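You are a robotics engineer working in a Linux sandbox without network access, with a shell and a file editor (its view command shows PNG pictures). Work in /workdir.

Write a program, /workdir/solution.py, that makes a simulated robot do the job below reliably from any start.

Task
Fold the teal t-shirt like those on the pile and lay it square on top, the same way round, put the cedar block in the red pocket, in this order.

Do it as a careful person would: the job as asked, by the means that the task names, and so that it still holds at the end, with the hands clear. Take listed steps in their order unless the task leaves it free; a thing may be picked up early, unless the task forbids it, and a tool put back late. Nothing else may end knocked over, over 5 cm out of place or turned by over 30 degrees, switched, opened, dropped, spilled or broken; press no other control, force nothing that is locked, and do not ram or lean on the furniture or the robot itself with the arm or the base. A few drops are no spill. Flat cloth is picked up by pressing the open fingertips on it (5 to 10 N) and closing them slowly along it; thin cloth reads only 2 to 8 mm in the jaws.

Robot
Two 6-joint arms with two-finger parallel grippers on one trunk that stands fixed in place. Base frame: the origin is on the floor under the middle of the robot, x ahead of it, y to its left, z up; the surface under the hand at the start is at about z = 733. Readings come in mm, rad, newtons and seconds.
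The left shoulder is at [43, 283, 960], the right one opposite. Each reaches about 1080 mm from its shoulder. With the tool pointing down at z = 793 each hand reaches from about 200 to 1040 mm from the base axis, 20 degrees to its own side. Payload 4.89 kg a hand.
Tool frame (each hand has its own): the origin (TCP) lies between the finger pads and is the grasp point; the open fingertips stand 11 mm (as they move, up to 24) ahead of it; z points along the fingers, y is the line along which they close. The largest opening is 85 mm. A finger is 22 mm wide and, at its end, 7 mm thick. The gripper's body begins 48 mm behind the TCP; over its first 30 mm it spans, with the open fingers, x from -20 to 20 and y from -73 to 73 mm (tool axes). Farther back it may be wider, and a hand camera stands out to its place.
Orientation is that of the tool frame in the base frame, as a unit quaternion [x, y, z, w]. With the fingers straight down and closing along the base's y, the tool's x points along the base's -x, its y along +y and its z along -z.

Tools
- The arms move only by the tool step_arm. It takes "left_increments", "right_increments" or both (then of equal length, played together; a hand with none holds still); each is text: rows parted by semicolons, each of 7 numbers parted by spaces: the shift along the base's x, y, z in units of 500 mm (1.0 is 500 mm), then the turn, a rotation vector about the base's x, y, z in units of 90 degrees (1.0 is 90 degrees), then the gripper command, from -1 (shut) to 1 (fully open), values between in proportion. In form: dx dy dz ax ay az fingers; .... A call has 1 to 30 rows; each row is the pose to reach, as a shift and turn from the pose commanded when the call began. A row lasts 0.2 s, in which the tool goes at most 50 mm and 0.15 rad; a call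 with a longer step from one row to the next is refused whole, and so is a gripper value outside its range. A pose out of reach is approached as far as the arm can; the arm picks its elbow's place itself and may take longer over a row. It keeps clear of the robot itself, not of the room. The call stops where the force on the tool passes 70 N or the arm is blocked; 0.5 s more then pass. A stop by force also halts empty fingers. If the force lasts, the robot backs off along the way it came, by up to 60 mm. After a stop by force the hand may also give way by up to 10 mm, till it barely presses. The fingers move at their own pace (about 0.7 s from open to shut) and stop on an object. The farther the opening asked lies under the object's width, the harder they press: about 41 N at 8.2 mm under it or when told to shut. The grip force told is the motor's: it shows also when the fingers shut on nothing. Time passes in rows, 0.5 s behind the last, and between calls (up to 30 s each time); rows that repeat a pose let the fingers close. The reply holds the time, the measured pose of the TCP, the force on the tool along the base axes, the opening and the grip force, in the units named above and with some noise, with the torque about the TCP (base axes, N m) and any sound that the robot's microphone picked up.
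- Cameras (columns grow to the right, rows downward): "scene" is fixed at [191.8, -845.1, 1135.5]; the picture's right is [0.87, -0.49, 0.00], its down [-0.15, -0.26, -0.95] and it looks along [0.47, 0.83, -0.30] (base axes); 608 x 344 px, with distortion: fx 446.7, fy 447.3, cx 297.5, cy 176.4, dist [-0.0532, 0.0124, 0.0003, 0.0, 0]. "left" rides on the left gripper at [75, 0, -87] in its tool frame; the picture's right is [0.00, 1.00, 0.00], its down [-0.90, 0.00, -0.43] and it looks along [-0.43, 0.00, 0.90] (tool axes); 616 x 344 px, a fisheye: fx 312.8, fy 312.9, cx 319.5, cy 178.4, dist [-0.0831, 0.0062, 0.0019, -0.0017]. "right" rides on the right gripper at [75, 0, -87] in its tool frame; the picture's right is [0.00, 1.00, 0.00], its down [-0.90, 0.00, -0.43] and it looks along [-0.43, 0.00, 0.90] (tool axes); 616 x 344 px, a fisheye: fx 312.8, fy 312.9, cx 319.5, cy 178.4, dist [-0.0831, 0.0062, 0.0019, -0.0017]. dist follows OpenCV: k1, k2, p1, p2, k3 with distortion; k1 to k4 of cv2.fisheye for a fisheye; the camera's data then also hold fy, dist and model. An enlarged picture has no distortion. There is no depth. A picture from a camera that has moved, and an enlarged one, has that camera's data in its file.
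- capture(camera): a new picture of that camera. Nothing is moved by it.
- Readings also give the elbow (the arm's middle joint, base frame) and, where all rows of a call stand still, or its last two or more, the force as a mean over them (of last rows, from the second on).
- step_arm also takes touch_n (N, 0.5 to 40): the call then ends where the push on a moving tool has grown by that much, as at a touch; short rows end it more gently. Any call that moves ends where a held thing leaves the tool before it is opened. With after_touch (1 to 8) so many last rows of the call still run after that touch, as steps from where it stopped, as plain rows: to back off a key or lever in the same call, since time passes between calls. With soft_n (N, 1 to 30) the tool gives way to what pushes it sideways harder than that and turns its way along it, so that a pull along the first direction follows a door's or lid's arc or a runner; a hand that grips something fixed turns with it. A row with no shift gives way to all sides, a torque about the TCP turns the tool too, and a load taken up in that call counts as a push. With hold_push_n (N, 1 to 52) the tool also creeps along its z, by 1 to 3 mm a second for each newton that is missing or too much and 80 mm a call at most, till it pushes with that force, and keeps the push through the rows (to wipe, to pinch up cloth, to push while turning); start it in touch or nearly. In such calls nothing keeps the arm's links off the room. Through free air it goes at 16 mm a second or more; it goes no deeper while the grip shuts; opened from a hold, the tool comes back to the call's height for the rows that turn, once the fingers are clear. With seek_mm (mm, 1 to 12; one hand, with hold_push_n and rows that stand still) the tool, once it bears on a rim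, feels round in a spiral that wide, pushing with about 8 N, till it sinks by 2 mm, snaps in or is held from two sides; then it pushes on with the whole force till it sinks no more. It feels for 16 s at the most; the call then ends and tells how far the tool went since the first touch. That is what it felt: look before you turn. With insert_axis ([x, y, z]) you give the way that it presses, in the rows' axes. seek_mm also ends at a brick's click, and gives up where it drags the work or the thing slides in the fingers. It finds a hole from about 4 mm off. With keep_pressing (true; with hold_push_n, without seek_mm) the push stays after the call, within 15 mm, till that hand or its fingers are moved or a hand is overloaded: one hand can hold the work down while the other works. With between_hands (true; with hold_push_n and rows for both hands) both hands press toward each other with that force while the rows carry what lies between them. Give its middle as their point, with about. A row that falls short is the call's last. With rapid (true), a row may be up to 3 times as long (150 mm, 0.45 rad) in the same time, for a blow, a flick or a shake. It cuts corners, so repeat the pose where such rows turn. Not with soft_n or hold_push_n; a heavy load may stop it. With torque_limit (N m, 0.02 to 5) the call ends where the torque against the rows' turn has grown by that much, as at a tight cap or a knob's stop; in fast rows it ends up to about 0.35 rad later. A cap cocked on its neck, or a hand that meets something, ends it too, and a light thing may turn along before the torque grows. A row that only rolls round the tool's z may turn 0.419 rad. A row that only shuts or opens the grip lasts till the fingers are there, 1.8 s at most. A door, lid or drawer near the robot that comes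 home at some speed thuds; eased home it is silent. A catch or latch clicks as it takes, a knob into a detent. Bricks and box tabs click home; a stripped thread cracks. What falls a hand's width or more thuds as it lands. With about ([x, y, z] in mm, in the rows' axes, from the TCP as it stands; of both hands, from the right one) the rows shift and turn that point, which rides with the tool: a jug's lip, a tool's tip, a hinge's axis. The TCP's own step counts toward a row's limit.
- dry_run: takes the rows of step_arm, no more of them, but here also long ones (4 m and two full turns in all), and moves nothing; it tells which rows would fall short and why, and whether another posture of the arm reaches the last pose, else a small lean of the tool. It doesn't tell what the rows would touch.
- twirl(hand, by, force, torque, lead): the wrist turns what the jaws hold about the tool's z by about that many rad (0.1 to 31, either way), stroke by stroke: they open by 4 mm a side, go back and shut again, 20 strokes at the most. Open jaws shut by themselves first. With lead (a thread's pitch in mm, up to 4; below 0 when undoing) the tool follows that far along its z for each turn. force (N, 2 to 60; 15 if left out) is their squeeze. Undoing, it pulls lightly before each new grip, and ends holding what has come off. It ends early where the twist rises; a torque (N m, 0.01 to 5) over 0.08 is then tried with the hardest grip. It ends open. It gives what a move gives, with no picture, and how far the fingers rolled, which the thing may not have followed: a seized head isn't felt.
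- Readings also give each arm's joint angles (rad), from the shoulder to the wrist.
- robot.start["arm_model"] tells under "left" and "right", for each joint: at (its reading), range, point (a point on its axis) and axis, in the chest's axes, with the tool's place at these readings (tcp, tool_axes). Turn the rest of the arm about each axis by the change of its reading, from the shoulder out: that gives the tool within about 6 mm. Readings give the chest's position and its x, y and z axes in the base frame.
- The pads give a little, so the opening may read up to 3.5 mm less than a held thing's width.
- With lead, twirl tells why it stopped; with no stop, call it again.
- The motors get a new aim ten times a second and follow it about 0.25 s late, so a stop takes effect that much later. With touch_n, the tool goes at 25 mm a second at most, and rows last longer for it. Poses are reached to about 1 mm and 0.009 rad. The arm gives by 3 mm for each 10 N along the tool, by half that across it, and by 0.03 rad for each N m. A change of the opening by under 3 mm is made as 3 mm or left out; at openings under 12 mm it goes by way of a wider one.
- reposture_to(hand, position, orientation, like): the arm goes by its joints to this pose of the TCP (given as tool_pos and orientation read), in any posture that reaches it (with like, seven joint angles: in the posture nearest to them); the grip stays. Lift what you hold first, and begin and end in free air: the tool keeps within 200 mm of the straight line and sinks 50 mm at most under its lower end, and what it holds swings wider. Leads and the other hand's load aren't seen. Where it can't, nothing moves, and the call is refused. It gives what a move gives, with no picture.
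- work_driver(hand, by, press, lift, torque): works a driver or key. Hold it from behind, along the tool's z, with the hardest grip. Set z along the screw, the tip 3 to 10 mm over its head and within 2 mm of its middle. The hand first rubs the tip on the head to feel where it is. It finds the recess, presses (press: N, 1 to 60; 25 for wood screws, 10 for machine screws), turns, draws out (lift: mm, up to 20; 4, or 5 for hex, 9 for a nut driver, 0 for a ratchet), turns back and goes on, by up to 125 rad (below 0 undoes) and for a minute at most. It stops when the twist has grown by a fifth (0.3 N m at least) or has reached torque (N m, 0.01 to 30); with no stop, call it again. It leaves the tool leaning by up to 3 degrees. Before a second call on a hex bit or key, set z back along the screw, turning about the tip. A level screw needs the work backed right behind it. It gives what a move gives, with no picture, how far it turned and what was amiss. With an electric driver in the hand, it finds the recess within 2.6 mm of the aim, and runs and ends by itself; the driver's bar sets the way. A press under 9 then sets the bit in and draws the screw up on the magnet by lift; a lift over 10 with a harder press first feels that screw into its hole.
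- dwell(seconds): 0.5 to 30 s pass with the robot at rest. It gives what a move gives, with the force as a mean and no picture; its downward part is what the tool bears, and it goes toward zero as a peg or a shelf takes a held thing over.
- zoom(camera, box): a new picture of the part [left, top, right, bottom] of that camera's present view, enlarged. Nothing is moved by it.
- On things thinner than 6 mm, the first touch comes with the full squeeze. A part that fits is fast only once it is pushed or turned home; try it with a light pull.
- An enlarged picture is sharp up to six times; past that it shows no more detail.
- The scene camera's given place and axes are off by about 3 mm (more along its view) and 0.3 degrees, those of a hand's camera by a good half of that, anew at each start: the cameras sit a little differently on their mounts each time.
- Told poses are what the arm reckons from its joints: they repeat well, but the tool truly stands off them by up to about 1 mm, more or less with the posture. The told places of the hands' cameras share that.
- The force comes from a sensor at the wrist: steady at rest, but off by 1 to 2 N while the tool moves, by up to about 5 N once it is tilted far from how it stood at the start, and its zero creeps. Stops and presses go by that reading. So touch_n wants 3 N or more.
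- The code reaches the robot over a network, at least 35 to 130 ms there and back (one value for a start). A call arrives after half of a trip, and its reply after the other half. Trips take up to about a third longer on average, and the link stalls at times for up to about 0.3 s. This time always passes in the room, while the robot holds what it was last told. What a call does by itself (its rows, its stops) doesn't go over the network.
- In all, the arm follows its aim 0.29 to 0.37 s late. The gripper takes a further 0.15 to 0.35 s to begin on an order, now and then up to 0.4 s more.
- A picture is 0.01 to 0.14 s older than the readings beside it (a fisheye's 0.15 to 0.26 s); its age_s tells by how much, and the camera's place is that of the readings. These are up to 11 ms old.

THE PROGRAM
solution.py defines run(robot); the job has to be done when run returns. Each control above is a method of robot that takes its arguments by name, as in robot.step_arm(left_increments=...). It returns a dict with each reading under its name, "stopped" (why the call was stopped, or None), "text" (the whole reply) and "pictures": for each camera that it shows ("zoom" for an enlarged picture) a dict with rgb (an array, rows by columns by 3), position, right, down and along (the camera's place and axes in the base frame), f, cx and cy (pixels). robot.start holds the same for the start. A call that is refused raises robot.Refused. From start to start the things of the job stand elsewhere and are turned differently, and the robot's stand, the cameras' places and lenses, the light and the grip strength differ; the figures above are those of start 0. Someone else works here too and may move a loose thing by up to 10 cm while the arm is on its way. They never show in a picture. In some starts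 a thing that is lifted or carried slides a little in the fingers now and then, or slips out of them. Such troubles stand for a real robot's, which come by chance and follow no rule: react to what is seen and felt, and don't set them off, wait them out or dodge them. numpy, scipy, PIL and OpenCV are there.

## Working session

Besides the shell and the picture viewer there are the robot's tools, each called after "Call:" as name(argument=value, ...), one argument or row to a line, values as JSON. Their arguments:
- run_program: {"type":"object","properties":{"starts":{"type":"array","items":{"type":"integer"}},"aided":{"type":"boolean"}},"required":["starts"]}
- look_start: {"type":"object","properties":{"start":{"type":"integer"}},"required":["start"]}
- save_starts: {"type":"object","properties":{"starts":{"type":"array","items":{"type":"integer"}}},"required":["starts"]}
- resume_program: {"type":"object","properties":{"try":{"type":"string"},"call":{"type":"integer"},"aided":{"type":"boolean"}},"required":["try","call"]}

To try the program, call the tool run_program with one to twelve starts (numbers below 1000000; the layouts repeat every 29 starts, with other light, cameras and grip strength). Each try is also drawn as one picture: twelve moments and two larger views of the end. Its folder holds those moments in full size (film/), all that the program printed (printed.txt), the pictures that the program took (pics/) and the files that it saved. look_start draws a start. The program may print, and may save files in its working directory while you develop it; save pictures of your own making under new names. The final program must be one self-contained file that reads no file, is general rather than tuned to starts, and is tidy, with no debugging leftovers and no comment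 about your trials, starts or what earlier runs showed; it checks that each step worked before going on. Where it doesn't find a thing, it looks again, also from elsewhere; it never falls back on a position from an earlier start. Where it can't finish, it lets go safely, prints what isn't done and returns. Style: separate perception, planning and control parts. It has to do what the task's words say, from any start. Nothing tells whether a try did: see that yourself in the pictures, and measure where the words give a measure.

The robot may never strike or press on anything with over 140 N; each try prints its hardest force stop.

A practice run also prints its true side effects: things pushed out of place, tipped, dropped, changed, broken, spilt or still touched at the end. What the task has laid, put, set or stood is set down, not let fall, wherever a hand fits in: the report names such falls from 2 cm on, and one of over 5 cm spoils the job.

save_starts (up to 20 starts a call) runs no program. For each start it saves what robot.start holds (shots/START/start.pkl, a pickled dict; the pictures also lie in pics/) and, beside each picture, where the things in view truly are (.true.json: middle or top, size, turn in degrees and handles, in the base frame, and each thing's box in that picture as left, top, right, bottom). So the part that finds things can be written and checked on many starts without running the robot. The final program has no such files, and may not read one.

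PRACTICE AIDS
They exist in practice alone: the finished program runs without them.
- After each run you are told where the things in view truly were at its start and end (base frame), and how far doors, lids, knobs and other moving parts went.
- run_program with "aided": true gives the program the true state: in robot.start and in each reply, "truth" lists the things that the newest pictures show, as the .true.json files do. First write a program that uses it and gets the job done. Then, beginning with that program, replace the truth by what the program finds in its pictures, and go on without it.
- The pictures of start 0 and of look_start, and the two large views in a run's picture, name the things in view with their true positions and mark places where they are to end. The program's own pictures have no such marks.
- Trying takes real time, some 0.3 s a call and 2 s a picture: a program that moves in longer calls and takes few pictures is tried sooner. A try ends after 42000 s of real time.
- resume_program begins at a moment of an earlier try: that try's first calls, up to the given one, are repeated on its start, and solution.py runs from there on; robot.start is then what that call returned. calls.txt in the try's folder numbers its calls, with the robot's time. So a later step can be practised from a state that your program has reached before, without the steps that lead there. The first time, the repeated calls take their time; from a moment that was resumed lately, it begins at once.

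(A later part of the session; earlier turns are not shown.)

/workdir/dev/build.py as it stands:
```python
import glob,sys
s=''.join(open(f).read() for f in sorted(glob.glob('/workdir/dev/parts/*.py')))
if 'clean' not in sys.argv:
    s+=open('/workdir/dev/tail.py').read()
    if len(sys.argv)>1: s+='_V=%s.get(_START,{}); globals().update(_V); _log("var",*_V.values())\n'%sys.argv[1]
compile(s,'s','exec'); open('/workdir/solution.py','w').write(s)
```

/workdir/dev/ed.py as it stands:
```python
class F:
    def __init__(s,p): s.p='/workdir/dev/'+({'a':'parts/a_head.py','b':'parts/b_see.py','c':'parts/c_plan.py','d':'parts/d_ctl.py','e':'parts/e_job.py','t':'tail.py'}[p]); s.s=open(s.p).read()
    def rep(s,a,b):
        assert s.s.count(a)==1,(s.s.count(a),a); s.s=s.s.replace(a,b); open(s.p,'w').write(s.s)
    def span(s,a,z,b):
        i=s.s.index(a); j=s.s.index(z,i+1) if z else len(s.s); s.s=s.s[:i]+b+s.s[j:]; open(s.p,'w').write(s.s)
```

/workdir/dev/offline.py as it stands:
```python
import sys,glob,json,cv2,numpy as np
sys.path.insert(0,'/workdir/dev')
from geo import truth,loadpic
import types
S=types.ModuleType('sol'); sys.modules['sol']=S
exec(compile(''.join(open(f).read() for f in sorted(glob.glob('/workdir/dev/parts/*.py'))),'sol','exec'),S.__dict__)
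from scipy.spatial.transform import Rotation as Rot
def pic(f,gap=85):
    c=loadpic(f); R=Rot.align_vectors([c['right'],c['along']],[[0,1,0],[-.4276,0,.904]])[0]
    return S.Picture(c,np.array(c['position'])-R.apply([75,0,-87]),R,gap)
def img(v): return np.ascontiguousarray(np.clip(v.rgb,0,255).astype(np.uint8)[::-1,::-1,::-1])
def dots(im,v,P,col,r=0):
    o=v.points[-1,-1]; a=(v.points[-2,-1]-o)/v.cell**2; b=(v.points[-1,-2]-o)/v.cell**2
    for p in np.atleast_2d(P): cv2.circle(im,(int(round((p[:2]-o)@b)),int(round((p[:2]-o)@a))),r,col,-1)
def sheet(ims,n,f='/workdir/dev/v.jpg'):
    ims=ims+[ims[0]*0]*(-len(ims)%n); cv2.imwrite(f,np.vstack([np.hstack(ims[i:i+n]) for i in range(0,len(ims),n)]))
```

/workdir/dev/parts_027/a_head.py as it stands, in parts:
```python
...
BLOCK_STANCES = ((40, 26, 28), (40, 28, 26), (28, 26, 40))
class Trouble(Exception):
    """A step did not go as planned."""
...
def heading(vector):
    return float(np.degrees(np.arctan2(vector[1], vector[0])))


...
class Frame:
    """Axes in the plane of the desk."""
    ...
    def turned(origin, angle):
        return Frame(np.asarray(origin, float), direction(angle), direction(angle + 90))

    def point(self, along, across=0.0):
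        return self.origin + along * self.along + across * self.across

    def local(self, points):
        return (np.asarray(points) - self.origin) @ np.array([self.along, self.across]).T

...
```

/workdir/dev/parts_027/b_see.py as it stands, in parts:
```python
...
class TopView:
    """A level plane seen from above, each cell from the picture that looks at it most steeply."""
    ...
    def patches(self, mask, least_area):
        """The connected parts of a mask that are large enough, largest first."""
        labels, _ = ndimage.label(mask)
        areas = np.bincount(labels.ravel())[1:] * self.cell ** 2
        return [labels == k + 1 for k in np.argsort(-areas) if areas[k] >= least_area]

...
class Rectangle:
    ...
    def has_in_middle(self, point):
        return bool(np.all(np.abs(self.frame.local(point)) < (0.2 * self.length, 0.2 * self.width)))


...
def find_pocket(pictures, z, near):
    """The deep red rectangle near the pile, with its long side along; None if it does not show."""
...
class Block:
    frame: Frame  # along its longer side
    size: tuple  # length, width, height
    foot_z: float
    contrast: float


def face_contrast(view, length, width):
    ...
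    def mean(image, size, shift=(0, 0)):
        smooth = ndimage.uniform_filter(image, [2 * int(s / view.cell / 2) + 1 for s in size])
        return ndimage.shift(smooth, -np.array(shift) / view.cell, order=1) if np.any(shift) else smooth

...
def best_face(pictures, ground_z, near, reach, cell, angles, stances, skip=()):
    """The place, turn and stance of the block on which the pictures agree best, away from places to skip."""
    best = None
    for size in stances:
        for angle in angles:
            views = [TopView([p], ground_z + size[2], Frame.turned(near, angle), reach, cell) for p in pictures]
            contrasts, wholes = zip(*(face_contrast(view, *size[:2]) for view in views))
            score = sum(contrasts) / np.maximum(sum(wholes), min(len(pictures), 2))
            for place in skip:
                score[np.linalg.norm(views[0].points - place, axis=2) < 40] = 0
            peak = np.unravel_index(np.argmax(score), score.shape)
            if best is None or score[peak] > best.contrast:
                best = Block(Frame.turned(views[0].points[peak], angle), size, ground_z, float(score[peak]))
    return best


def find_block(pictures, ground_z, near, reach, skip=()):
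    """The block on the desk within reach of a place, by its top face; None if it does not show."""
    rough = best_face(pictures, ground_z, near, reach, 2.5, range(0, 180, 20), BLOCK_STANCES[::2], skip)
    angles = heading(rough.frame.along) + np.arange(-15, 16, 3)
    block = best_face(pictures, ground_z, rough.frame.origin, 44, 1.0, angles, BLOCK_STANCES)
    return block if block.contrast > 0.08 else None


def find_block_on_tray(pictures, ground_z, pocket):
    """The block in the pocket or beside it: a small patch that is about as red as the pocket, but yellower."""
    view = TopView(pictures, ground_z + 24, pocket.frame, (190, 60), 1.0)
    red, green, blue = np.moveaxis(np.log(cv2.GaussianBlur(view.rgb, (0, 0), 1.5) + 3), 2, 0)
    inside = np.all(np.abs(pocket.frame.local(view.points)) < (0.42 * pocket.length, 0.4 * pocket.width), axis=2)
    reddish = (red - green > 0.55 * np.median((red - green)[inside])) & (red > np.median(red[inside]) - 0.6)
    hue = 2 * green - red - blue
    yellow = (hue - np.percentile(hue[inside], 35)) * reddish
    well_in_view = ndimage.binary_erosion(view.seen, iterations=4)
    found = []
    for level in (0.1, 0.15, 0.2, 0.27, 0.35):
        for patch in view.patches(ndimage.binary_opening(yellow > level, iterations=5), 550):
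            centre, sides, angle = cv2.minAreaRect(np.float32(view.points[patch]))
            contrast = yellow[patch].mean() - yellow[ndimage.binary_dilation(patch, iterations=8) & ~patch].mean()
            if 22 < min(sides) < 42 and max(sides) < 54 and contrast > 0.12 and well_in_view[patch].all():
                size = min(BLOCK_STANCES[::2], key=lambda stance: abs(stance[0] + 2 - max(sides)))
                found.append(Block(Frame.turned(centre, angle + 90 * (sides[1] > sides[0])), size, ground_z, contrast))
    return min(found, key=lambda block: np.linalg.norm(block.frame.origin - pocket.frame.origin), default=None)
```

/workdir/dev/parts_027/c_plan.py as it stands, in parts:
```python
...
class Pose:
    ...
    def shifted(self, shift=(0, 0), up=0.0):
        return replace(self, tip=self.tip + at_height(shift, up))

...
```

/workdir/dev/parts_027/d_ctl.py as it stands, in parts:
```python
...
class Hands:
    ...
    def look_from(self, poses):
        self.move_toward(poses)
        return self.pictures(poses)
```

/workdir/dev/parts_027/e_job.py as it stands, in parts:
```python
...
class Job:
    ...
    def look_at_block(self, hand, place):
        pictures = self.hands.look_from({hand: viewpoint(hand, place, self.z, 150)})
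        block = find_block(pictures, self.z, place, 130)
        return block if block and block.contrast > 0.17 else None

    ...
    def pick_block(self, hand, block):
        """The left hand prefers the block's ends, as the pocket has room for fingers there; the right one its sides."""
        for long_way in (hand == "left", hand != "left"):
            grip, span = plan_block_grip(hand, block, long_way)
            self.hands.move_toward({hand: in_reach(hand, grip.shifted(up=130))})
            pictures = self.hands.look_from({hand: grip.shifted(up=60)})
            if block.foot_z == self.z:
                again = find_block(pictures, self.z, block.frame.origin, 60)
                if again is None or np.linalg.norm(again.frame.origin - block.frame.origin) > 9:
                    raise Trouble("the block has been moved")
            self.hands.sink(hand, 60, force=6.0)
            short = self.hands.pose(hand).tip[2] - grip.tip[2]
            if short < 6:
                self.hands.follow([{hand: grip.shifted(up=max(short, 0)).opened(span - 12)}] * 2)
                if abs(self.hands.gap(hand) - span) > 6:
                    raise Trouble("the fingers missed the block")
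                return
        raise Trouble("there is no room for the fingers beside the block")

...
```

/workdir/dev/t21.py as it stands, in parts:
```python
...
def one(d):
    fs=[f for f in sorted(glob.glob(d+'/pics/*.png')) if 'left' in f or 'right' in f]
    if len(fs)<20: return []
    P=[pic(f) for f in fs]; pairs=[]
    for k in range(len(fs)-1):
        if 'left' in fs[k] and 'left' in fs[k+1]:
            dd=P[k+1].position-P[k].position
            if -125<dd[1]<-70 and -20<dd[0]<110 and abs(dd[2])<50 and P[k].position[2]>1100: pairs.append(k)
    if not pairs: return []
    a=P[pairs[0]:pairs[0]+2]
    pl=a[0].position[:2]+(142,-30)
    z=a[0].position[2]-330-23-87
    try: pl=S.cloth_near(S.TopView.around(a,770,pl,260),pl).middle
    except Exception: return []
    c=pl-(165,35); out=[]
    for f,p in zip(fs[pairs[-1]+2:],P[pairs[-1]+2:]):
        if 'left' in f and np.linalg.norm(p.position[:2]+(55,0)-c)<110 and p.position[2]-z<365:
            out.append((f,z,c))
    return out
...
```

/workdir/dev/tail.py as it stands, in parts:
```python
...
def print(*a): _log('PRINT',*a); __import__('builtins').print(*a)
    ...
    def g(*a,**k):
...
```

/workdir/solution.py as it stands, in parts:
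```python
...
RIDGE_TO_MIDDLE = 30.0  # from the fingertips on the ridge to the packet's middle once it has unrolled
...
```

```bash
cd /workdir/dev; cat > t24.py <<'E'
from offline import *
import pickle,os
from scipy import ndimage
R=pickle.load(open('pocket_pics2.pkl','rb'))
D=[];ims=[]
for k,(f,z,c) in enumerate(R):
    p=pic(f); pk=S.find_pocket([p],z+12,c); b=S.find_block_on_tray([p],z+5,pk)
    has=(b is not None and pk.has_in_middle(b.frame.origin)) or 152<=k<=160
    if b and not has:
        v=S.TopView([p],z+29,S.Frame.turned(pk.frame.origin,S.heading(pk.frame.across)),(70,200),1.); im=img(v); dots(im,v,b.frame.origin,(0,255,0),2); ims.append(im)
    V=[(size,S.TopView([p],z+5+size[2],pk.frame,(46,36),1.0)) for size in ((40,26,28),(26,40,28),(27,27,40))]
    D.append((k,has,V))
sheet(ims,2)
for sig in (0.8,1.2,1.8,2.5):
 for off in (10,30):
  for mx in (3,5):
   for mode in ('min','gm'):
    A=[];B=[]
    for k,has,V in D:
        best=0
        for size,view in V:
            shade=np.log(view.rgb+off); edges=[]
            for axis in (0,1):
                slope=ndimage.gaussian_filter1d(shade,sig,axis,order=1)
                st=np.linalg.norm(ndimage.uniform_filter1d(slope,int(.8*size[1-axis]),1-axis),axis=2)
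                st=ndimage.maximum_filter1d(st,mx,axis)
                edges+=[np.roll(st,sign*(size[axis]//2),axis) for sign in (1,-1)]
            sc=np.min(edges,0) if mode=='min' else np.minimum(np.sqrt(edges[0]*edges[1]),np.sqrt(edges[2]*edges[3]))
            best=max(best,sc[46-12:46+13,36-9:36+10].max())
        if k not in (99,106):(A if has else B).append(best)
    print(sig,off,mx,mode,np.round(sorted(A)[:3],4),np.round(sorted(B)[-3:],4),round(min(A)/max(B),2))
E
python3 t24.py
```

```text
0.8 10 3 min [0.0424 0.0443 0.0455] [0.0233 0.0254 0.0258] 1.64
0.8 10 3 gm [0.0939 0.1002 0.1057] [0.0328 0.0329 0.037 ] 2.54
0.8 10 5 min [0.0454 0.0455 0.0474] [0.0263 0.027  0.0275] 1.65
0.8 10 5 gm [0.1    0.103  0.1071] [0.0346 0.037  0.0388] 2.57
0.8 30 3 min [0.0304 0.0315 0.0318] [0.0183 0.0184 0.0186] 1.63
0.8 30 3 gm [0.0689 0.0691 0.072 ] [0.0246 0.0246 0.0273] 2.52
0.8 30 5 min [0.0315 0.0341 0.0342] [0.0191 0.0193 0.0198] 1.59
0.8 30 5 gm [0.0711 0.0725 0.0733] [0.0247 0.0273 0.0291] 2.44
1.2 10 3 min [0.0321 0.0352 0.0368] [0.0179 0.018  0.0181] 1.78
1.2 10 3 gm [0.0762 0.0794 0.0819] [0.0247 0.026  0.0282] 2.7
1.2 10 5 min [0.0342 0.0352 0.0368] [0.019  0.0192 0.0197] 1.74
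1.2 10 5 gm [0.0787 0.0794 0.0826] [0.0251 0.0282 0.0324] 2.43
1.2 30 3 min [0.0241 0.0249 0.0261] [0.0134 0.0137 0.0139] 1.73
1.2 30 3 gm [0.0538 0.0547 0.0555] [0.0187 0.0197 0.0209] 2.58
1.2 30 5 min [0.0251 0.0257 0.0262] [0.0142 0.0144 0.0148] 1.69
1.2 30 5 gm [0.0555 0.0564 0.0565] [0.0195 0.0209 0.0243] 2.28
1.8 10 3 min [0.0249 0.025  0.025 ] [0.0144 0.0145 0.0154] 1.61
1.8 10 3 gm [0.0543 0.0578 0.0602] [0.0197 0.0203 0.0237] 2.29
1.8 10 5 min [0.0249 0.025  0.0253] [0.0149 0.0158 0.0167] 1.49
1.8 10 5 gm [0.0543 0.0604 0.0609] [0.0207 0.0212 0.0272] 2.0
1.8 30 3 min [0.0174 0.0187 0.0199] [0.0113 0.0114 0.0116] 1.5
1.8 30 3 gm [0.0389 0.0395 0.0413] [0.0144 0.0152 0.0179] 2.18
1.8 30 5 min [0.0174 0.0187 0.0204] [0.0115 0.0116 0.0123] 1.42
1.8 30 5 gm [0.0389 0.0413 0.0416] [0.0163 0.0163 0.0205] 1.9
2.5 10 3 min [0.0174 0.0174 0.0187] [0.0131 0.0131 0.0141] 1.24
2.5 10 3 gm [0.0395 0.0409 0.0423] [0.0178 0.0181 0.022 ] 1.79
2.5 10 5 min [0.018  0.0193 0.0202] [0.0132 0.0139 0.0143] 1.26
2.5 10 5 gm [0.0395 0.0409 0.0429] [0.0184 0.0196 0.0246] 1.61
2.5 30 3 min [0.0126 0.0141 0.0146] [0.01   0.0101 0.0108] 1.16
2.5 30 3 gm [0.0273 0.0297 0.0308] [0.0132 0.0136 0.0166] 1.64
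2.5 30 5 min [0.013  0.0155 0.0157] [0.0103 0.0104 0.0109] 1.19
2.5 30 5 gm [0.0273 0.0306 0.0311] [0.0139 0.0151 0.0185] 1.47
```

View /workdir/dev/v.jpg

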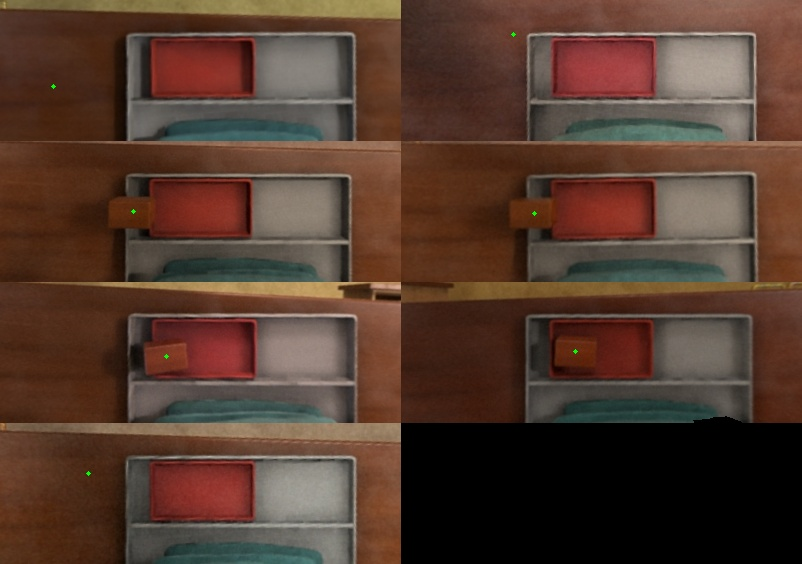

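```bash
cd /workdir/dev; cat > e29.py <<'E'
from ed import F
f=F('b')
f.rep('''        smooth = ndimage.uniform_filter(image, [2 * int(s / view.cell / 2) + 1 for s in size])
''','''        smooth = ndimage.uniform_filter(image, [2 * int(s / view.cell / 2) + 1 for s in size], mode="constant")
''')
f.rep('''            views = [TopView([p], ground_z + size[2], Frame.turned(near, angle), reach, cell) for p in pictures]
''','''            views = [TopView([p], ground_z + size[2], Frame.turned(near, angle), reach + 30, cell) for p in pictures]
''')
f.rep('''rough.frame.origin, 44, 1.0, angles''','''rough.frame.origin, 20, 1.0, angles''')
f.span('def find_block_on_tray',None,'''def edges_show(pictures, block):
    """Whether both pairs of edges of the block's top face show about where it is taken to be."""
    shade = np.log(TopView(pictures, block.foot_z + block.size[2], block.frame, 44, 1.0).rgb + 10)
    pairs = []
    for axis in (0, 1):
        slope = ndimage.gaussian_filter1d(shade, 1.2, axis, order=1)
        slope = ndimage.uniform_filter1d(slope, int(0.8 * block.size[1 - axis]), 1 - axis)
        edge = ndimage.maximum_filter1d(np.linalg.norm(slope, axis=2), 3, axis)
        half = block.size[axis] // 2
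        pairs.append(np.sqrt(np.roll(edge, half, axis) * np.roll(edge, -half, axis)))
    return np.minimum(*pairs)[32:-32, 35:-35].max() > 0.046


def find_block_on_tray(pictures, ground_z, pocket):
    """The block in the pocket or beside it. It is yellower than the pocket, or else shows by its edges alone."""
    view = TopView(pictures, ground_z + 24, pocket.frame, (190, 60), 1.0)
    red, green, blue = np.moveaxis(np.log(cv2.GaussianBlur(view.rgb, (0, 0), 1.5) + 3), 2, 0)
    inside = np.all(np.abs(pocket.frame.local(view.points)) < (0.42 * pocket.length, 0.4 * pocket.width), axis=2)
    reddish = (red - green > 0.55 * np.median((red - green)[inside])) & (red > np.median(red[inside]) - 0.6)
    hue = 2 * green - red - blue
    yellow = (hue - np.percentile(hue[inside], 35)) * reddish
    well_in_view = ndimage.binary_erosion(view.seen, iterations=4)
    guesses = []
    for level in (0.1, 0.15, 0.2, 0.27, 0.35):
        for patch in view.patches(ndimage.binary_opening(yellow > level, iterations=5), 550):
            centre, sides, angle = cv2.minAreaRect(np.float32(view.points[patch]))
            contrast = yellow[patch].mean() - yellow[ndimage.binary_dilation(patch, iterations=8) & ~patch].mean()
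            if 22 < min(sides) < 42 and max(sides) < 54 and contrast > 0.12 and well_in_view[patch].all():
                size = min(BLOCK_STANCES[::2], key=lambda stance: abs(stance[0] + 2 - max(sides)))
                guesses.append(Block(Frame.turned(centre, angle + 90 * (sides[1] > sides[0])), size, ground_z))
    guesses.sort(key=lambda block: np.linalg.norm(block.frame.origin - pocket.frame.origin))
    guesses += [Block(Frame.turned(pocket.frame.origin, heading(way)), size, ground_z)
                for way in (pocket.frame.along, pocket.frame.across) for size in BLOCK_STANCES[::2]]
    return next((block for block in guesses if edges_show(pictures, block)), None)


''')
f.rep('''    contrast: float
''','''    contrast: float = 0.0
''')
f=F('e')
f.rep('''            pictures = self.hands.look_from({hand: grip.shifted(up=60)})
            if block.foot_z == self.z:
                again = find_block(pictures, self.z, block.frame.origin, 60)
                if again is None or np.linalg.norm(again.frame.origin - block.frame.origin) > 9:
                    raise Trouble("the block has been moved")
''','''            if not edges_show(self.hands.look_from({hand: grip.shifted(up=60)}), block):
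                raise Trouble("the block has been moved")
''')
E
python3 e29.py; cat > t25.py <<'E'
from offline import *
import pickle,os
R=pickle.load(open('pocket_pics2.pkl','rb')); out=[]
for k,(f,z,c) in enumerate(R):
    p=pic(f); pk=S.find_pocket([p],z+12,c); b=S.find_block_on_tray([p],z+5,pk)
    out.append('-' if not b else 'M' if pk.has_in_middle(b.frame.origin) else 'o')
for i in range(0,len(out),14): print('%3d'%i,' '.join(out[i:i+14]))
E
python3 t25.py
```

```text
  0 - - - - - - - - - M - M - M
 14 - M - M - M - M - M - M - M
 28 - M - M - M - M - M - M M M
 42 M M M M - M - M - M - M M M
 56 M M - M - M - M - M - M - M
 70 - M - M - M - M - M - M - o
 84 o M - M - - M - - - - M - M
 98 - o - M - - M - o - M - M -
112 M - M - M - M - M - M - M -
126 M - M - M - M - M - M - M -
140 M - M - M - M - M - M - M M
154 M M M M M M M - M - M - M
```

```bash
cd /workdir/dev; cat > e30.py <<'E'
from ed import F
f=F('b')
f.rep('''    shade = np.log(TopView(pictures, block.foot_z + block.size[2], block.frame, 44, 1.0).rgb + 10)
    pairs = []
    for axis in (0, 1):
        slope = ndimage.gaussian_filter1d(shade, 1.2, axis, order=1)
''','''    view = TopView(pictures, block.foot_z + block.size[2], block.frame, 48, 1.0)
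    well_in_view = ndimage.binary_erosion(view.seen, iterations=4)[..., None]
    pairs = []
    for axis in (0, 1):
        slope = ndimage.gaussian_filter1d(np.log(view.rgb + 10), 1.2, axis, order=1) * well_in_view
''')
f.rep('''    return np.minimum(*pairs)[32:-32, 35:-35].max() > 0.046
''','''    close_by = np.all(np.abs(block.frame.local(view.points)) < (12.5, 9.5), axis=2)
    return np.minimum(*pairs)[close_by].max() > 0.046
''')
E
python3 e30.py; python3 t25.py | md5sum; python3 t25.py | tr -cd 'Mo' | wc -c
cat > t26.py <<'E'
from offline import *
import re,os,inspect
src=open('parts/b_see.py').read(); a=src.index('def edges_show'); exec(src[a:src.index('def find_block_on_tray')].replace('edges_show','edge_val').replace(' > 0.046',''),S.__dict__)
for d in sorted(glob.glob('/workdir/runs/02[4-9]_*')):
    fs=[f for f in sorted(glob.glob(d+'/pics/*.png')) if 'left' in f or 'right' in f]
    if len(fs)<20: continue
    P=[pic(f) for f in fs]; pairs=[]
    for k in range(len(fs)-1):
        if 'left' in fs[k] and 'left' in fs[k+1]:
            dd=P[k+1].position-P[k].position
            if -125<dd[1]<-70 and -20<dd[0]<110 and abs(dd[2])<50 and P[k].position[2]>1100: pairs.append(k)
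    z=P[pairs[0]].position[2]-440; print(d[14:],end=' ')
    for k in range(pairs[-1]+2,len(fs)):
        if P[k].position[2]-z<205:
            c=P[k].camera; R=Rot.align_vectors([c['right'],c['along']],[[0,1,0],[-.4276,0,.904]])[0]
            tip=P[k].position-R.apply([75,0,-110])
            j=max(j for j in range(k) if P[j].position[2]-z<300 and P[j].position[2]-z>215)
            b=S.find_block([P[j]],z,tip[:2]+(20,-15),130)
            if b is None: print('none',end=' | '); continue
            p=pic(fs[k],54 if 'left' in fs[k] else 40)
            neg=[S.edge_val([p],S.replace(b,frame=S.replace(b.frame,origin=b.frame.point(*o)))) for o in ((-55,0),(0,30),(0,-30),(-30,45),(-30,-45),(45,0))]
            print('c%.2f d%.0f e%.3f n%.3f'%(b.contrast,np.linalg.norm(b.frame.origin+(2,0)-tip[:2]),S.edge_val([p],b),max(neg)),end=' | ')
    print(flush=True)
E
time python3 t26.py
```

```text
8f9ee5f2c05a49d6b99dd9d24fbc6a37  -
87Traceback (most recent call last):
  File "/workdir/dev/t26.py", line 12, in <module>
    z=P[pairs[0]].position[2]-440; print(d[14:],end=' ')
        ~~~~~^^^
IndexError: list index out of range

real	0m0.768s
user	0m0.870s
sys	0m0.068s
```

```bash
cd /workdir/dev; sed -i 's/^    z=P\[pairs\[0\]\]/    if not pairs: continue\n    z=P[pairs[0]]/' t26.py; time python3 t26.py
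```

```text
027_start413 c0.50 d1 e0.130 n0.085 | c0.47 d1 e0.143 n0.060 | 
027_start415 c0.47 d1 e0.171 n0.039 | c0.41 d2 e0.120 n0.048 | 
027_start418 c0.41 d2 e0.142 n0.040 | c0.45 d0 e0.158 n0.053 | 
027_start421 c0.46 d0 e0.160 n0.092 | c0.31 d1 e0.115 n0.057 | 
027_start422 c0.49 d1 e0.203 n0.058 | c0.48 d1 e0.120 n0.038 | 
027_start423 c0.43 d1 e0.178 n0.044 | c0.43 d1 e0.125 n0.043 | 
027_start425 c0.39 d1 e0.137 n0.067 | c0.40 d0 e0.140 n0.053 | 
027_start427 c0.41 d1 e0.197 n0.033 | c0.32 d2 e0.092 n0.034 | 
027_start428 c0.50 d1 e0.154 n0.062 | c0.50 d1 e0.132 n0.069 | 
027_start430 c0.39 d1 e0.132 n0.048 | c0.30 d1 e0.139 n0.042 | 
027_start431 c0.32 d1 e0.142 n0.039 | c0.36 d1 e0.154 n0.062 | 
027_start434 c0.42 d1 e0.142 n0.066 | c0.38 d0 e0.147 n0.039 | 
028_start116003 c0.38 d1 e0.142 n0.066 | c0.25 d1 e0.102 n0.039 | 
028_start145004 c0.45 d1 e0.159 n0.037 | c0.40 d1 e0.128 n0.042 | 
028_start174006 c0.50 d2 e0.186 n0.057 | c0.47 d2 e0.145 n0.040 | 
028_start203008 c0.50 d2 e0.146 n0.056 | c0.41 d1 e0.122 n0.052 | 
028_start232010 c0.49 d0 e0.182 n0.039 | c0.49 d1 e0.175 n0.044 | 
028_start261013 c0.40 d1 e0.162 n0.057 | c0.29 d1 e0.106 n0.047 | 
028_start29000 c0.36 d1 e0.165 n0.041 | c0.28 d0 e0.122 n0.039 | 
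028_start290018 c0.39 d1 e0.154 n0.068 | c0.37 d2 e0.151 n0.068 | c0.37 d2 e0.173 n0.067 | c0.37 d1 e0.142 n0.069 | c0.36 d1 e0.145 n0.067 | c0.37 d1 e0.150 n0.065 | c0.37 d1 e0.155 n0.070 | c0.37 d2 e0.181 n0.065 | c0.37 d1 e0.141 n0.064 | 
028_start319020 c0.42 d2 e0.177 n0.035 | c0.27 d1 e0.152 n0.051 | c0.16 d135 e0.070 n0.071 | c0.20 d0 e0.093 n0.063 | 
028_start348026 c0.45 d1 e0.174 n0.054 | c0.33 d0 e0.112 n0.045 | 
028_start58001 c0.41 d1 e0.129 n0.050 | c0.28 d1 e0.117 n0.046 | 
028_start87002 c0.41 d1 e0.158 n0.064 | c0.33 d2 e0.112 n0.057 | 
real	0m22.497s
user	0m21.927s
sys	0m0.508s
```

```bash
cd /workdir/dev; cat > e31.py <<'E'
from ed import F
f=F('b')
f.rep('''def find_block_on_tray(''','''def block_has_moved(pictures, block):
    again = find_block(pictures, block.foot_z, block.frame.origin, 60)
    if again and again.is_plain:
        return np.linalg.norm(again.frame.origin - block.frame.origin) > 9
    return not edges_show(pictures, block)


def find_block_on_tray(''')
f.rep('''    contrast: float = 0.0
''','''    contrast: float = 0.0

    @property
    def is_plain(self):
        """Whether it stands out more than the grain of the desk ever does."""
        return self.contrast > 0.17
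''')
f=F('e')
f.rep('''            if not edges_show(self.hands.look_from({hand: grip.shifted(up=60)}), block):
''','''            if block_has_moved(self.hands.look_from({hand: grip.shifted(up=60)}), block):
''')
f.rep("block and block.contrast > 0.17 else","block and block.is_plain else")
E
python3 e31.py
cat > t26.py <<'E'
from offline import *
import re,os,time
for d in sorted(glob.glob('/workdir/runs/0'+sys.argv[1]+'_*')):
    fs=[f for f in sorted(glob.glob(d+'/pics/*.png')) if 'left' in f or 'right' in f]
    if len(fs)<20: continue
    P=[pic(f) for f in fs]; pairs=[]
    for k in range(len(fs)-1):
        if 'left' in fs[k] and 'left' in fs[k+1]:
            dd=P[k+1].position-P[k].position
            if -125<dd[1]<-70 and -20<dd[0]<110 and abs(dd[2])<50 and P[k].position[2]>1100: pairs.append(k)
    if not pairs: continue
    z=P[pairs[0]].position[2]-440; print(d[14:],end=' ')
    k=pairs[-1]+2
    if k+2>=len(fs): print(); continue
    t=time.time(); g=S.find_block(P[k:k+2],z,np.array([900,-200.]),260); t=time.time()-t
    b=S.find_block([P[k+2]],z,g.frame.origin,130)
    print('far c%.2f'%g.contrast,'off %.0f'%np.linalg.norm(g.frame.origin-b.frame.origin) if b else None,'%.0fs'%t,end=' | ')
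    for k in range(pairs[-1]+2,len(fs)):
        if P[k].position[2]-z<205:
            c=P[k].camera; R=Rot.align_vectors([c['right'],c['along']],[[0,1,0],[-.4276,0,.904]])[0]
            tip=P[k].position-R.apply([75,0,-110])
            j=max(j for j in range(k) if P[j].position[2]-z<300 and P[j].position[2]-z>215)
            b=S.find_block([P[j]],z,tip[:2]+(20,-15),130)
            if b is None: print('none',end=' | '); continue
            p=pic(fs[k],54 if 'left' in fs[k] else 40)
            neg=[S.block_has_moved([p],S.replace(b,frame=S.replace(b.frame,origin=b.frame.point(*o)))) for o in ((-55,0),(0,15),(0,-30),(-30,85))]
            a=S.find_block([p],z,b.frame.origin,60)
            print('c%.2f d%.0f'%(b.contrast,np.linalg.norm(b.frame.origin+(2,0)-tip[:2])),a and 'c%.2f d%.0f'%(a.contrast,np.linalg.norm(b.frame.origin-a.frame.origin)),'MOVED' if S.block_has_moved([p],b) else 'ok',sum(neg),end=' | ')
    print(flush=True)
E
time python3 t26.py '2[0-9]'
```

```text
022_start123 far c0.17 off 2 1s | c0.39 d2 c0.25 d3 ok 3 | c0.29 d1 c0.25 d1 ok 4 | 
022_start125 far c0.13 off 1 1s | c0.41 d1 c0.34 d1 ok 4 | c0.36 d1 c0.23 d1 ok 4 | 
022_start129 far c0.20 off 2 1s | c0.44 d1 c0.40 d3 ok 4 | c0.36 d1 c0.23 d1 ok 4 | 
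022_start134 far c0.15 off 3 1s | c0.35 d1 c0.27 d2 ok 4 | c0.21 d1 c0.19 d1 ok 4 | 
022_start142 far c0.15 off 2 1s | c0.50 d1 c0.34 d5 ok 4 | c0.35 d1 c0.26 d1 ok 4 | 
022_start290 far c0.14 off 2 1s | c0.45 d1 c0.34 d4 ok 3 | c0.38 d1 c0.28 d0 ok 4 | 
022_start295 far c0.17 off 2 1s | c0.41 d1 c0.44 d5 ok 4 | c0.39 d1 c0.30 d0 ok 4 | 
022_start301 far c0.17 off 1 1s | c0.43 d1 c0.41 d5 ok 3 | c0.38 d1 c0.25 d2 ok 4 | 
022_start304 far c0.16 off 1 1s | c0.47 d1 c0.37 d6 ok 4 | c0.41 d1 c0.29 d2 ok 4 | 
022_start310 far c0.18 off 0 1s | c0.44 d1 c0.37 d1 ok 4 | c0.30 d1 c0.27 d1 ok 4 | 
022_start313 far c0.16 off 0 1s | c0.48 d1 c0.37 d5 ok 4 | c0.49 d1 c0.31 d2 ok 4 | 
022_start317 far c0.20 off 2 1s | c0.39 d1 c0.36 d5 ok 4 | c0.38 d1 c0.27 d2 ok 4 | 
023_start123 far c0.15 off 3 1s | c0.39 d1 c0.24 d2 ok 3 | c0.26 d1 c0.24 d1 ok 4 | c0.16 d7 c0.09 d90 ok 3 | 
023_start125 far c0.12 off 2 1s | c0.41 d0 c0.34 d2 ok 4 | c0.36 d1 c0.20 d1 ok 4 | 
023_start290 far c0.15 off 1 1s | c0.44 d1 c0.34 d5 ok 3 | c0.38 d1 c0.25 d2 ok 4 | c0.39 d1 c0.28 d2 ok 4 | 
023_start304 far c0.16 off 1 1s | c0.47 d1 c0.32 d6 ok 4 | c0.41 d1 c0.29 d2 ok 4 | c0.47 d1 c0.35 d2 ok 4 | 
023_start310 far c0.19 off 1 1s | c0.43 d2 c0.35 d0 ok 4 | c0.39 d1 c0.27 d2 ok 4 | c0.32 d0 c0.29 d1 ok 4 | 
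023_start320 far c0.19 off 3 1s | c0.50 d2 c0.37 d5 ok 3 | c0.46 d1 c0.32 d1 ok 4 | 
023_start321 far c0.17 off 2 1s | c0.46 d92 None MOVED 4 | c0.41 d1 c0.40 d4 ok 4 | c0.39 d1 c0.26 d1 ok 4 | 
023_start322 far c0.13 off 3 1s | c0.46 d1 c0.39 d4 ok 4 | c0.32 d94 c0.26 d3 ok 4 | c0.27 d0 c0.24 d4 ok 4 | 
023_start323 far c0.13 off 1 1s | c0.45 d1 c0.37 d6 ok 4 | c0.38 d1 c0.26 d2 ok 4 | 
023_start325 far c0.25 off 3 1s | c0.47 d0 c0.40 d3 ok 4 | c0.36 d1 c0.23 d1 ok 4 | 
023_start327 far c0.15 off 2 1s | c0.44 d1 c0.26 d5 ok 4 | c0.38 d1 c0.26 d2 ok 4 | 
023_start329 far c0.17 off 2 1s | c0.45 d0 c0.43 d3 ok 4 | c0.44 d1 c0.33 d1 ok 4 | 
027_start413 far c0.41 off 2 1s | c0.50 d1 c0.43 d3 ok 3 | c0.47 d1 c0.32 d2 ok 4 | 
027_start415 far c0.42 off 1 1s | c0.47 d1 c0.37 d2 ok 4 | c0.41 d2 c0.28 d0 ok 4 | 
027_start418 far c0.27 off 2 1s | c0.41 d2 c0.28 d3 ok 4 | c0.45 d0 c0.30 d2 ok 4 | 
027_start421 far c0.31 off 0 1s | c0.46 d0 c0.32 d3 ok 3 | c0.31 d1 c0.22 d1 ok 4 | 
027_start422 far c0.41 off 1 1s | c0.49 d1 c0.42 d4 ok 4 | c0.48 d1 c0.36 d1 ok 4 | 
027_start423 far c0.23 off 1 1s | c0.43 d1 c0.34 d5 ok 3 | c0.43 d1 c0.30 d1 ok 4 | 
027_start425 far c0.27 off 2 1s | c0.39 d1 c0.30 d4 ok 4 | c0.40 d0 c0.32 d2 ok 4 | 
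027_start427 far c0.29 off 0 1s | c0.41 d1 c0.34 d4 ok 4 | c0.32 d2 c0.22 d0 ok 4 | 
027_start428 far c0.29 off 3 1s | c0.50 d1 c0.50 d3 ok 4 | c0.50 d1 c0.34 d2 ok 4 | 
027_start430 far c0.28 off 3 1s | c0.39 d1 c0.32 d5 ok 3 | c0.30 d1 c0.32 d1 ok 4 | 
027_start431 far c0.25 off 1 1s | c0.32 d1 c0.34 d3 ok 4 | c0.36 d1 c0.28 d1 ok 4 | 
027_start434 far c0.34 off 0 1s | c0.42 d1 c0.29 d4 ok 4 | c0.38 d0 c0.27 d2 ok 4 | 
028_start116003 far c0.24 off 1 1s | c0.38 d1 c0.31 d1 ok 4 | c0.25 d1 c0.20 d1 ok 4 | 
028_start145004 far c0.26 off 3 1s | c0.45 d1 c0.32 d6 ok 3 | c0.40 d1 c0.24 d2 ok 4 | 
028_start174006 far c0.44 off 1 1s | c0.50 d2 c0.43 d4 ok 4 | c0.47 d2 c0.29 d1 ok 4 | 
028_start203008 far c0.30 off 1 1s | c0.50 d2 c0.38 d5 ok 4 | c0.41 d1 c0.29 d3 ok 4 | 
028_start232010 far c0.42 off 3 1s | c0.49 d0 c0.41 d1 ok 4 | c0.49 d1 c0.33 d2 ok 4 | 
028_start261013 far c0.35 off 1 1s | c0.40 d1 c0.30 d3 ok 4 | c0.29 d1 c0.19 d1 ok 4 | 
028_start29000 far c0.31 off 1 1s | c0.36 d1 c0.34 d5 ok 3 | c0.28 d0 c0.25 d1 ok 4 | 
028_start290018 far c0.32 off 2 1s | c0.39 d1 c0.31 d2 ok 4 | c0.37 d2 c0.29 d2 ok 4 | c0.37 d2 c0.30 d2 ok 4 | c0.37 d1 c0.30 d3 ok 4 | c0.36 d1 c0.29 d3 ok 4 | c0.37 d1 c0.30 d3 ok 4 | c0.37 d1 c0.31 d3 ok 4 | c0.37 d2 c0.30 d3 ok 4 | c0.37 d1 c0.29 d3 ok 4 | 
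028_start319020 far c0.31 off 1 1s | c0.42 d2 c0.31 d1 ok 4 | c0.27 d1 c0.27 d0 ok 4 | c0.16 d135 None ok 3 | c0.20 d0 c0.16 d72 ok 3 | 
028_start348026 far c0.38 off 1 1s | c0.45 d1 c0.32 d2 ok 4 | c0.33 d0 c0.28 d0 ok 4 | 
028_start58001 far c0.33 off 2 1s | c0.41 d1 c0.26 d4 ok 4 | c0.28 d1 c0.23 d1 ok 4 | 
028_start87002 far c0.27 off 2 1s | c0.41 d1 c0.35 d4 ok 4 | c0.33 d2 c0.23 d1 ok 4 | 
real	3m8.839s
user	3m7.382s
sys	0m0.684s
```

```bash
cd /workdir/dev; python3 - <<'E'
from ed import F
f=F('b')
f.rep("return np.linalg.norm(again.frame.origin - block.frame.origin) > 9","return np.linalg.norm(again.frame.origin - block.frame.origin) > 12")
E
python3 t12.py 027 | grep -v '^   '; cp v.jpg v27.jpg; python3 t12.py 028 | grep -v '^   '
```

```text
413 size +2 +2 turn -1.1 off [-0. -5.] past pile [ 7. -1.  4.  9.] past own [5. 4. 3. 3.] dz 16.0
415 size +9 +6 turn 1.2 off [3. 1.] past pile [14.  9.  4.  8.] past own [7. 5. 3. 4.] dz 12.0
418 size +10 -1 turn 1.8 off [ 6. -4.] past pile [19. -1.  5. 10.] past own [7. 5. 6. 4.] dz 14.0
421 size +4 +8 turn -0.6 off [0. 6.] past pile [12. 13.  4.  1.] past own [11.  3.  3.  3.] dz 14.0
422 size +5 -1 turn -3.0 off [ 2. -2.] past pile [13.  3.  3.  5.] past own [6. 5. 3. 3.] dz 14.0
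423 size -1 +2 turn -1.1 off [-3. -6.] past pile [ 8. -1.  5. 11.] past own [11.  2.  2.  3.] dz 14.0
425 size +11 +3 turn 0.7 off [6. 4.] past pile [15.  9.  5. -0.] past own [4. 4. 5. 3.] dz 16.0
427 size -0 +5 turn 2.1 off [-1.  4.] past pile [12. 11.  4.  2.] past own [11.  3.  5.  5.] dz 14.0
428 size +5 +6 turn -0.4 off [ 1. -0.] past pile [13.  5.  4.  5.] past own [10.  2.  3.  2.] dz 10.0
430 size -4 +1 turn -2.5 off [-2. -5.] past pile [ 8.  0.  5. 11.] past own [9. 4. 5. 4.] dz 16.0
431 size +10 +5 turn 1.1 off [ 5. -2.] past pile [16.  3.  5. 10.] past own [7. 2. 6. 4.] dz 12.0
434 size -1 -1 turn 2.2 off [ 0. -1.] past pile [11.  2.  5.  3.] past own [9. 2. 6. 2.] dz 16.0
[ 3.91666667 -2.91666667  3.5        -1.41666667] [8.49959149 7.20484019 3.37885582 0.49300665]
003 size +0 +2 turn 1.4 off [-1. -5.] past pile [ 5. -2.  4. 13.] past own [6. 3. 3. 5.] dz 16.0
004 size +3 +4 turn 1.5 off [ 0. -6.] past pile [13. -1.  4. 12.] past own [9. 3. 3. 4.] dz 14.0
006 size -4 +5 turn 3.2 off [-4. -7.] past pile [ 8. -1.  6. 17.] past own [13.  6.  3.  5.] dz 14.0
008 size +4 +1 turn 3.7 off [ 0. -0.] past pile [12.  9.  4.  7.] past own [7. 5. 4. 4.] dz 18.0
010 size +3 +17 turn 7.9 off [2. 1.] past pile [18. 18.  4. 19.] past own [9. 6. 6. 4.] dz 12.0
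013 size -4 +2 turn 2.4 off [-2. -4.] past pile [ 3.  1.  4. 10.] past own [9. 2. 5. 4.] dz 14.0
000 size +7 +3 turn -1.7 off [ 2. -8.] past pile [12.  2.  4. 14.] past own [6. 6. 3. 6.] dz 16.0
018 size -4 -2 turn 1.1 off [-0. -4.] past pile [ 5. -2.  4.  7.] past own [7. 4. 6. 3.] dz 18.0
020 size -5 +1 turn 0.8 off [-2. -6.] past pile [ 3.  2.  3. 10.] past own [7. 9. 4. 3.] dz 14.0
026 size +16 +3 turn 0.8 off [ 7. -7.] past pile [23. -3.  4. 13.] past own [7. 3. 3. 4.] dz 16.0
001 size +5 -2 turn 3.6 off [ 4. -4.] past pile [13. -2.  5. 15.] past own [6. 6. 7. 7.] dz 16.0
002 size +1 +5 turn 2.7 off [-1.  3.] past pile [11. 12.  5.  3.] past own [9. 6. 4. 4.] dz 16.0
[ 1.25       -6.58333333  1.41666667 -1.91666667] [9.47914377 7.76164    5.49936865 0.49300665]
```

View /workdir/dev/v.jpg

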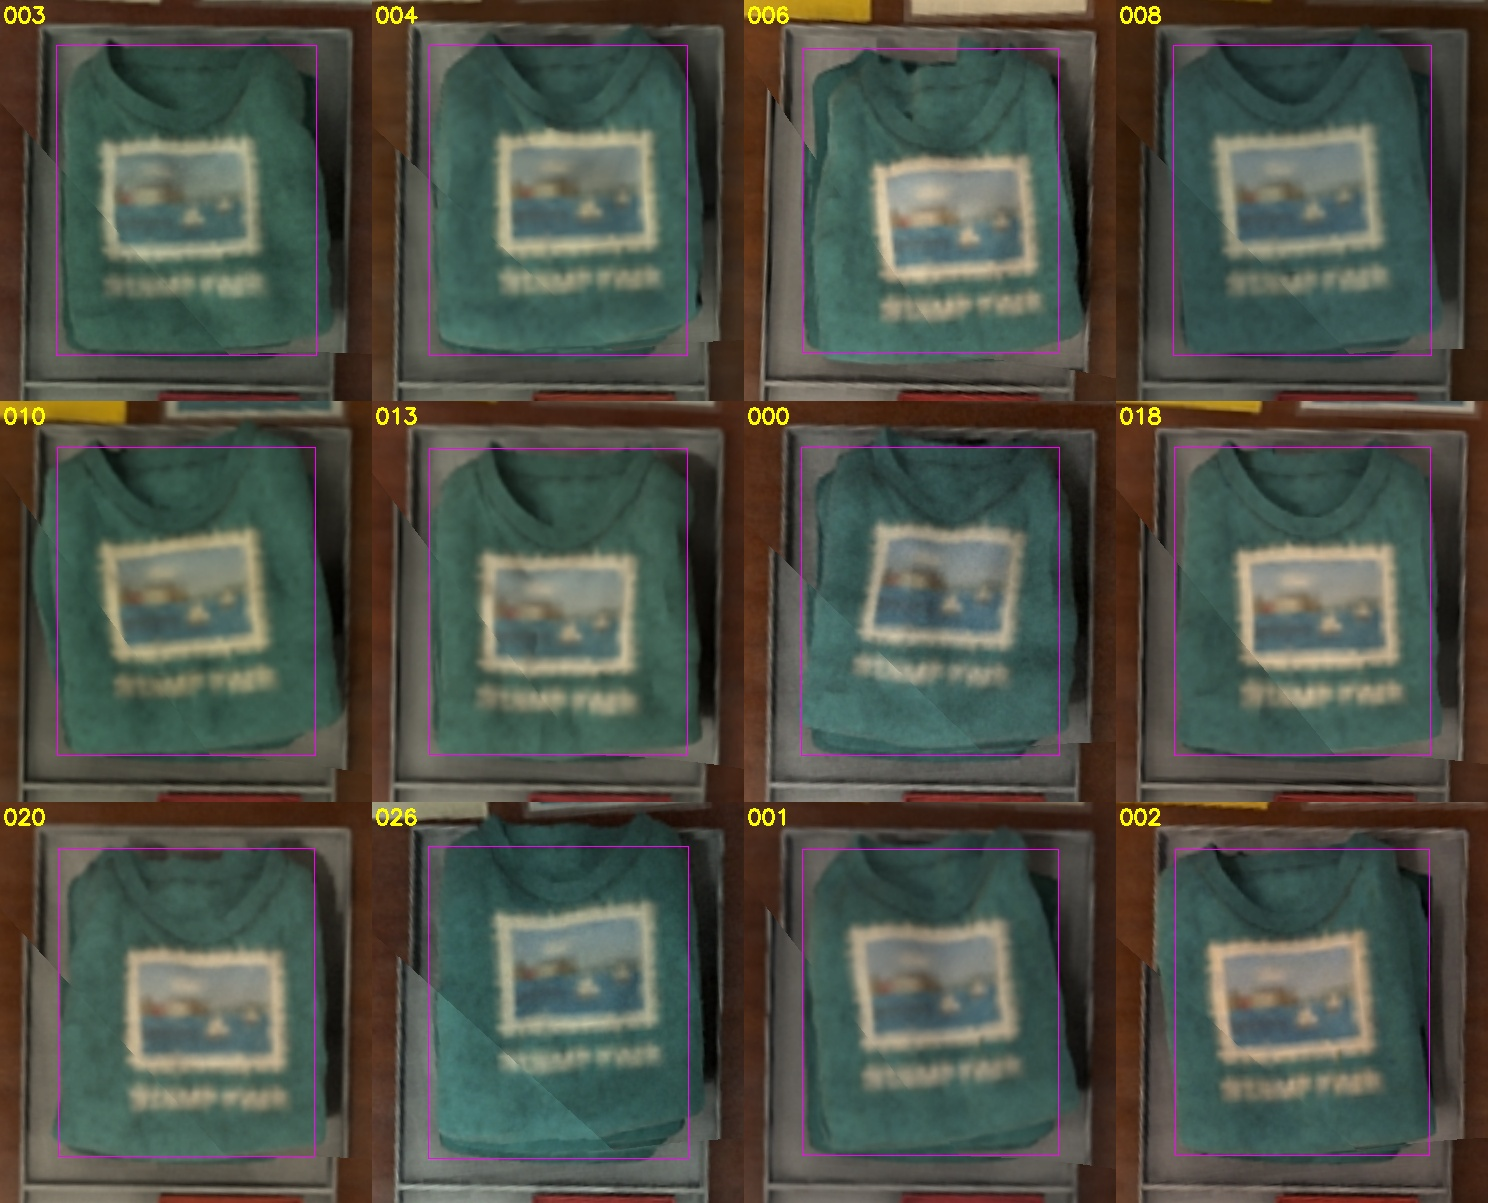

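```bash
cd /workdir/dev; python3 - <<'E'
from ed import F
f=F('c')
f.rep("RIDGE_TO_MIDDLE = 30.0  # from the fingertips on the ridge to the packet's middle once it has unrolled","RIDGE_PLACE = (-32.0, 4.0)  # of the fingertips on the ridge, from the packet's middle once it has unrolled")
f.rep("pile.frame.point(-RIDGE_TO_MIDDLE)","pile.frame.point(*RIDGE_PLACE)")
E
cd /workdir; python3 dev/build.py clean; python3 -m pyflakes solution.py; python3 -c "import solution"; wc -l solution.py; awk 'length>120' solution.py; grep -n -B3 -A3 '^# Planning' solution.py
```

```text
1315 solution.py
527-
528-
529-# ---------------------------------------------------------------------------------------------
530:# Planning
531-# ---------------------------------------------------------------------------------------------
532-
533-TOOL_DOWN = Rotation.from_quat([0, 1, 0, 0])
python3.13: No module named pyflakes
```

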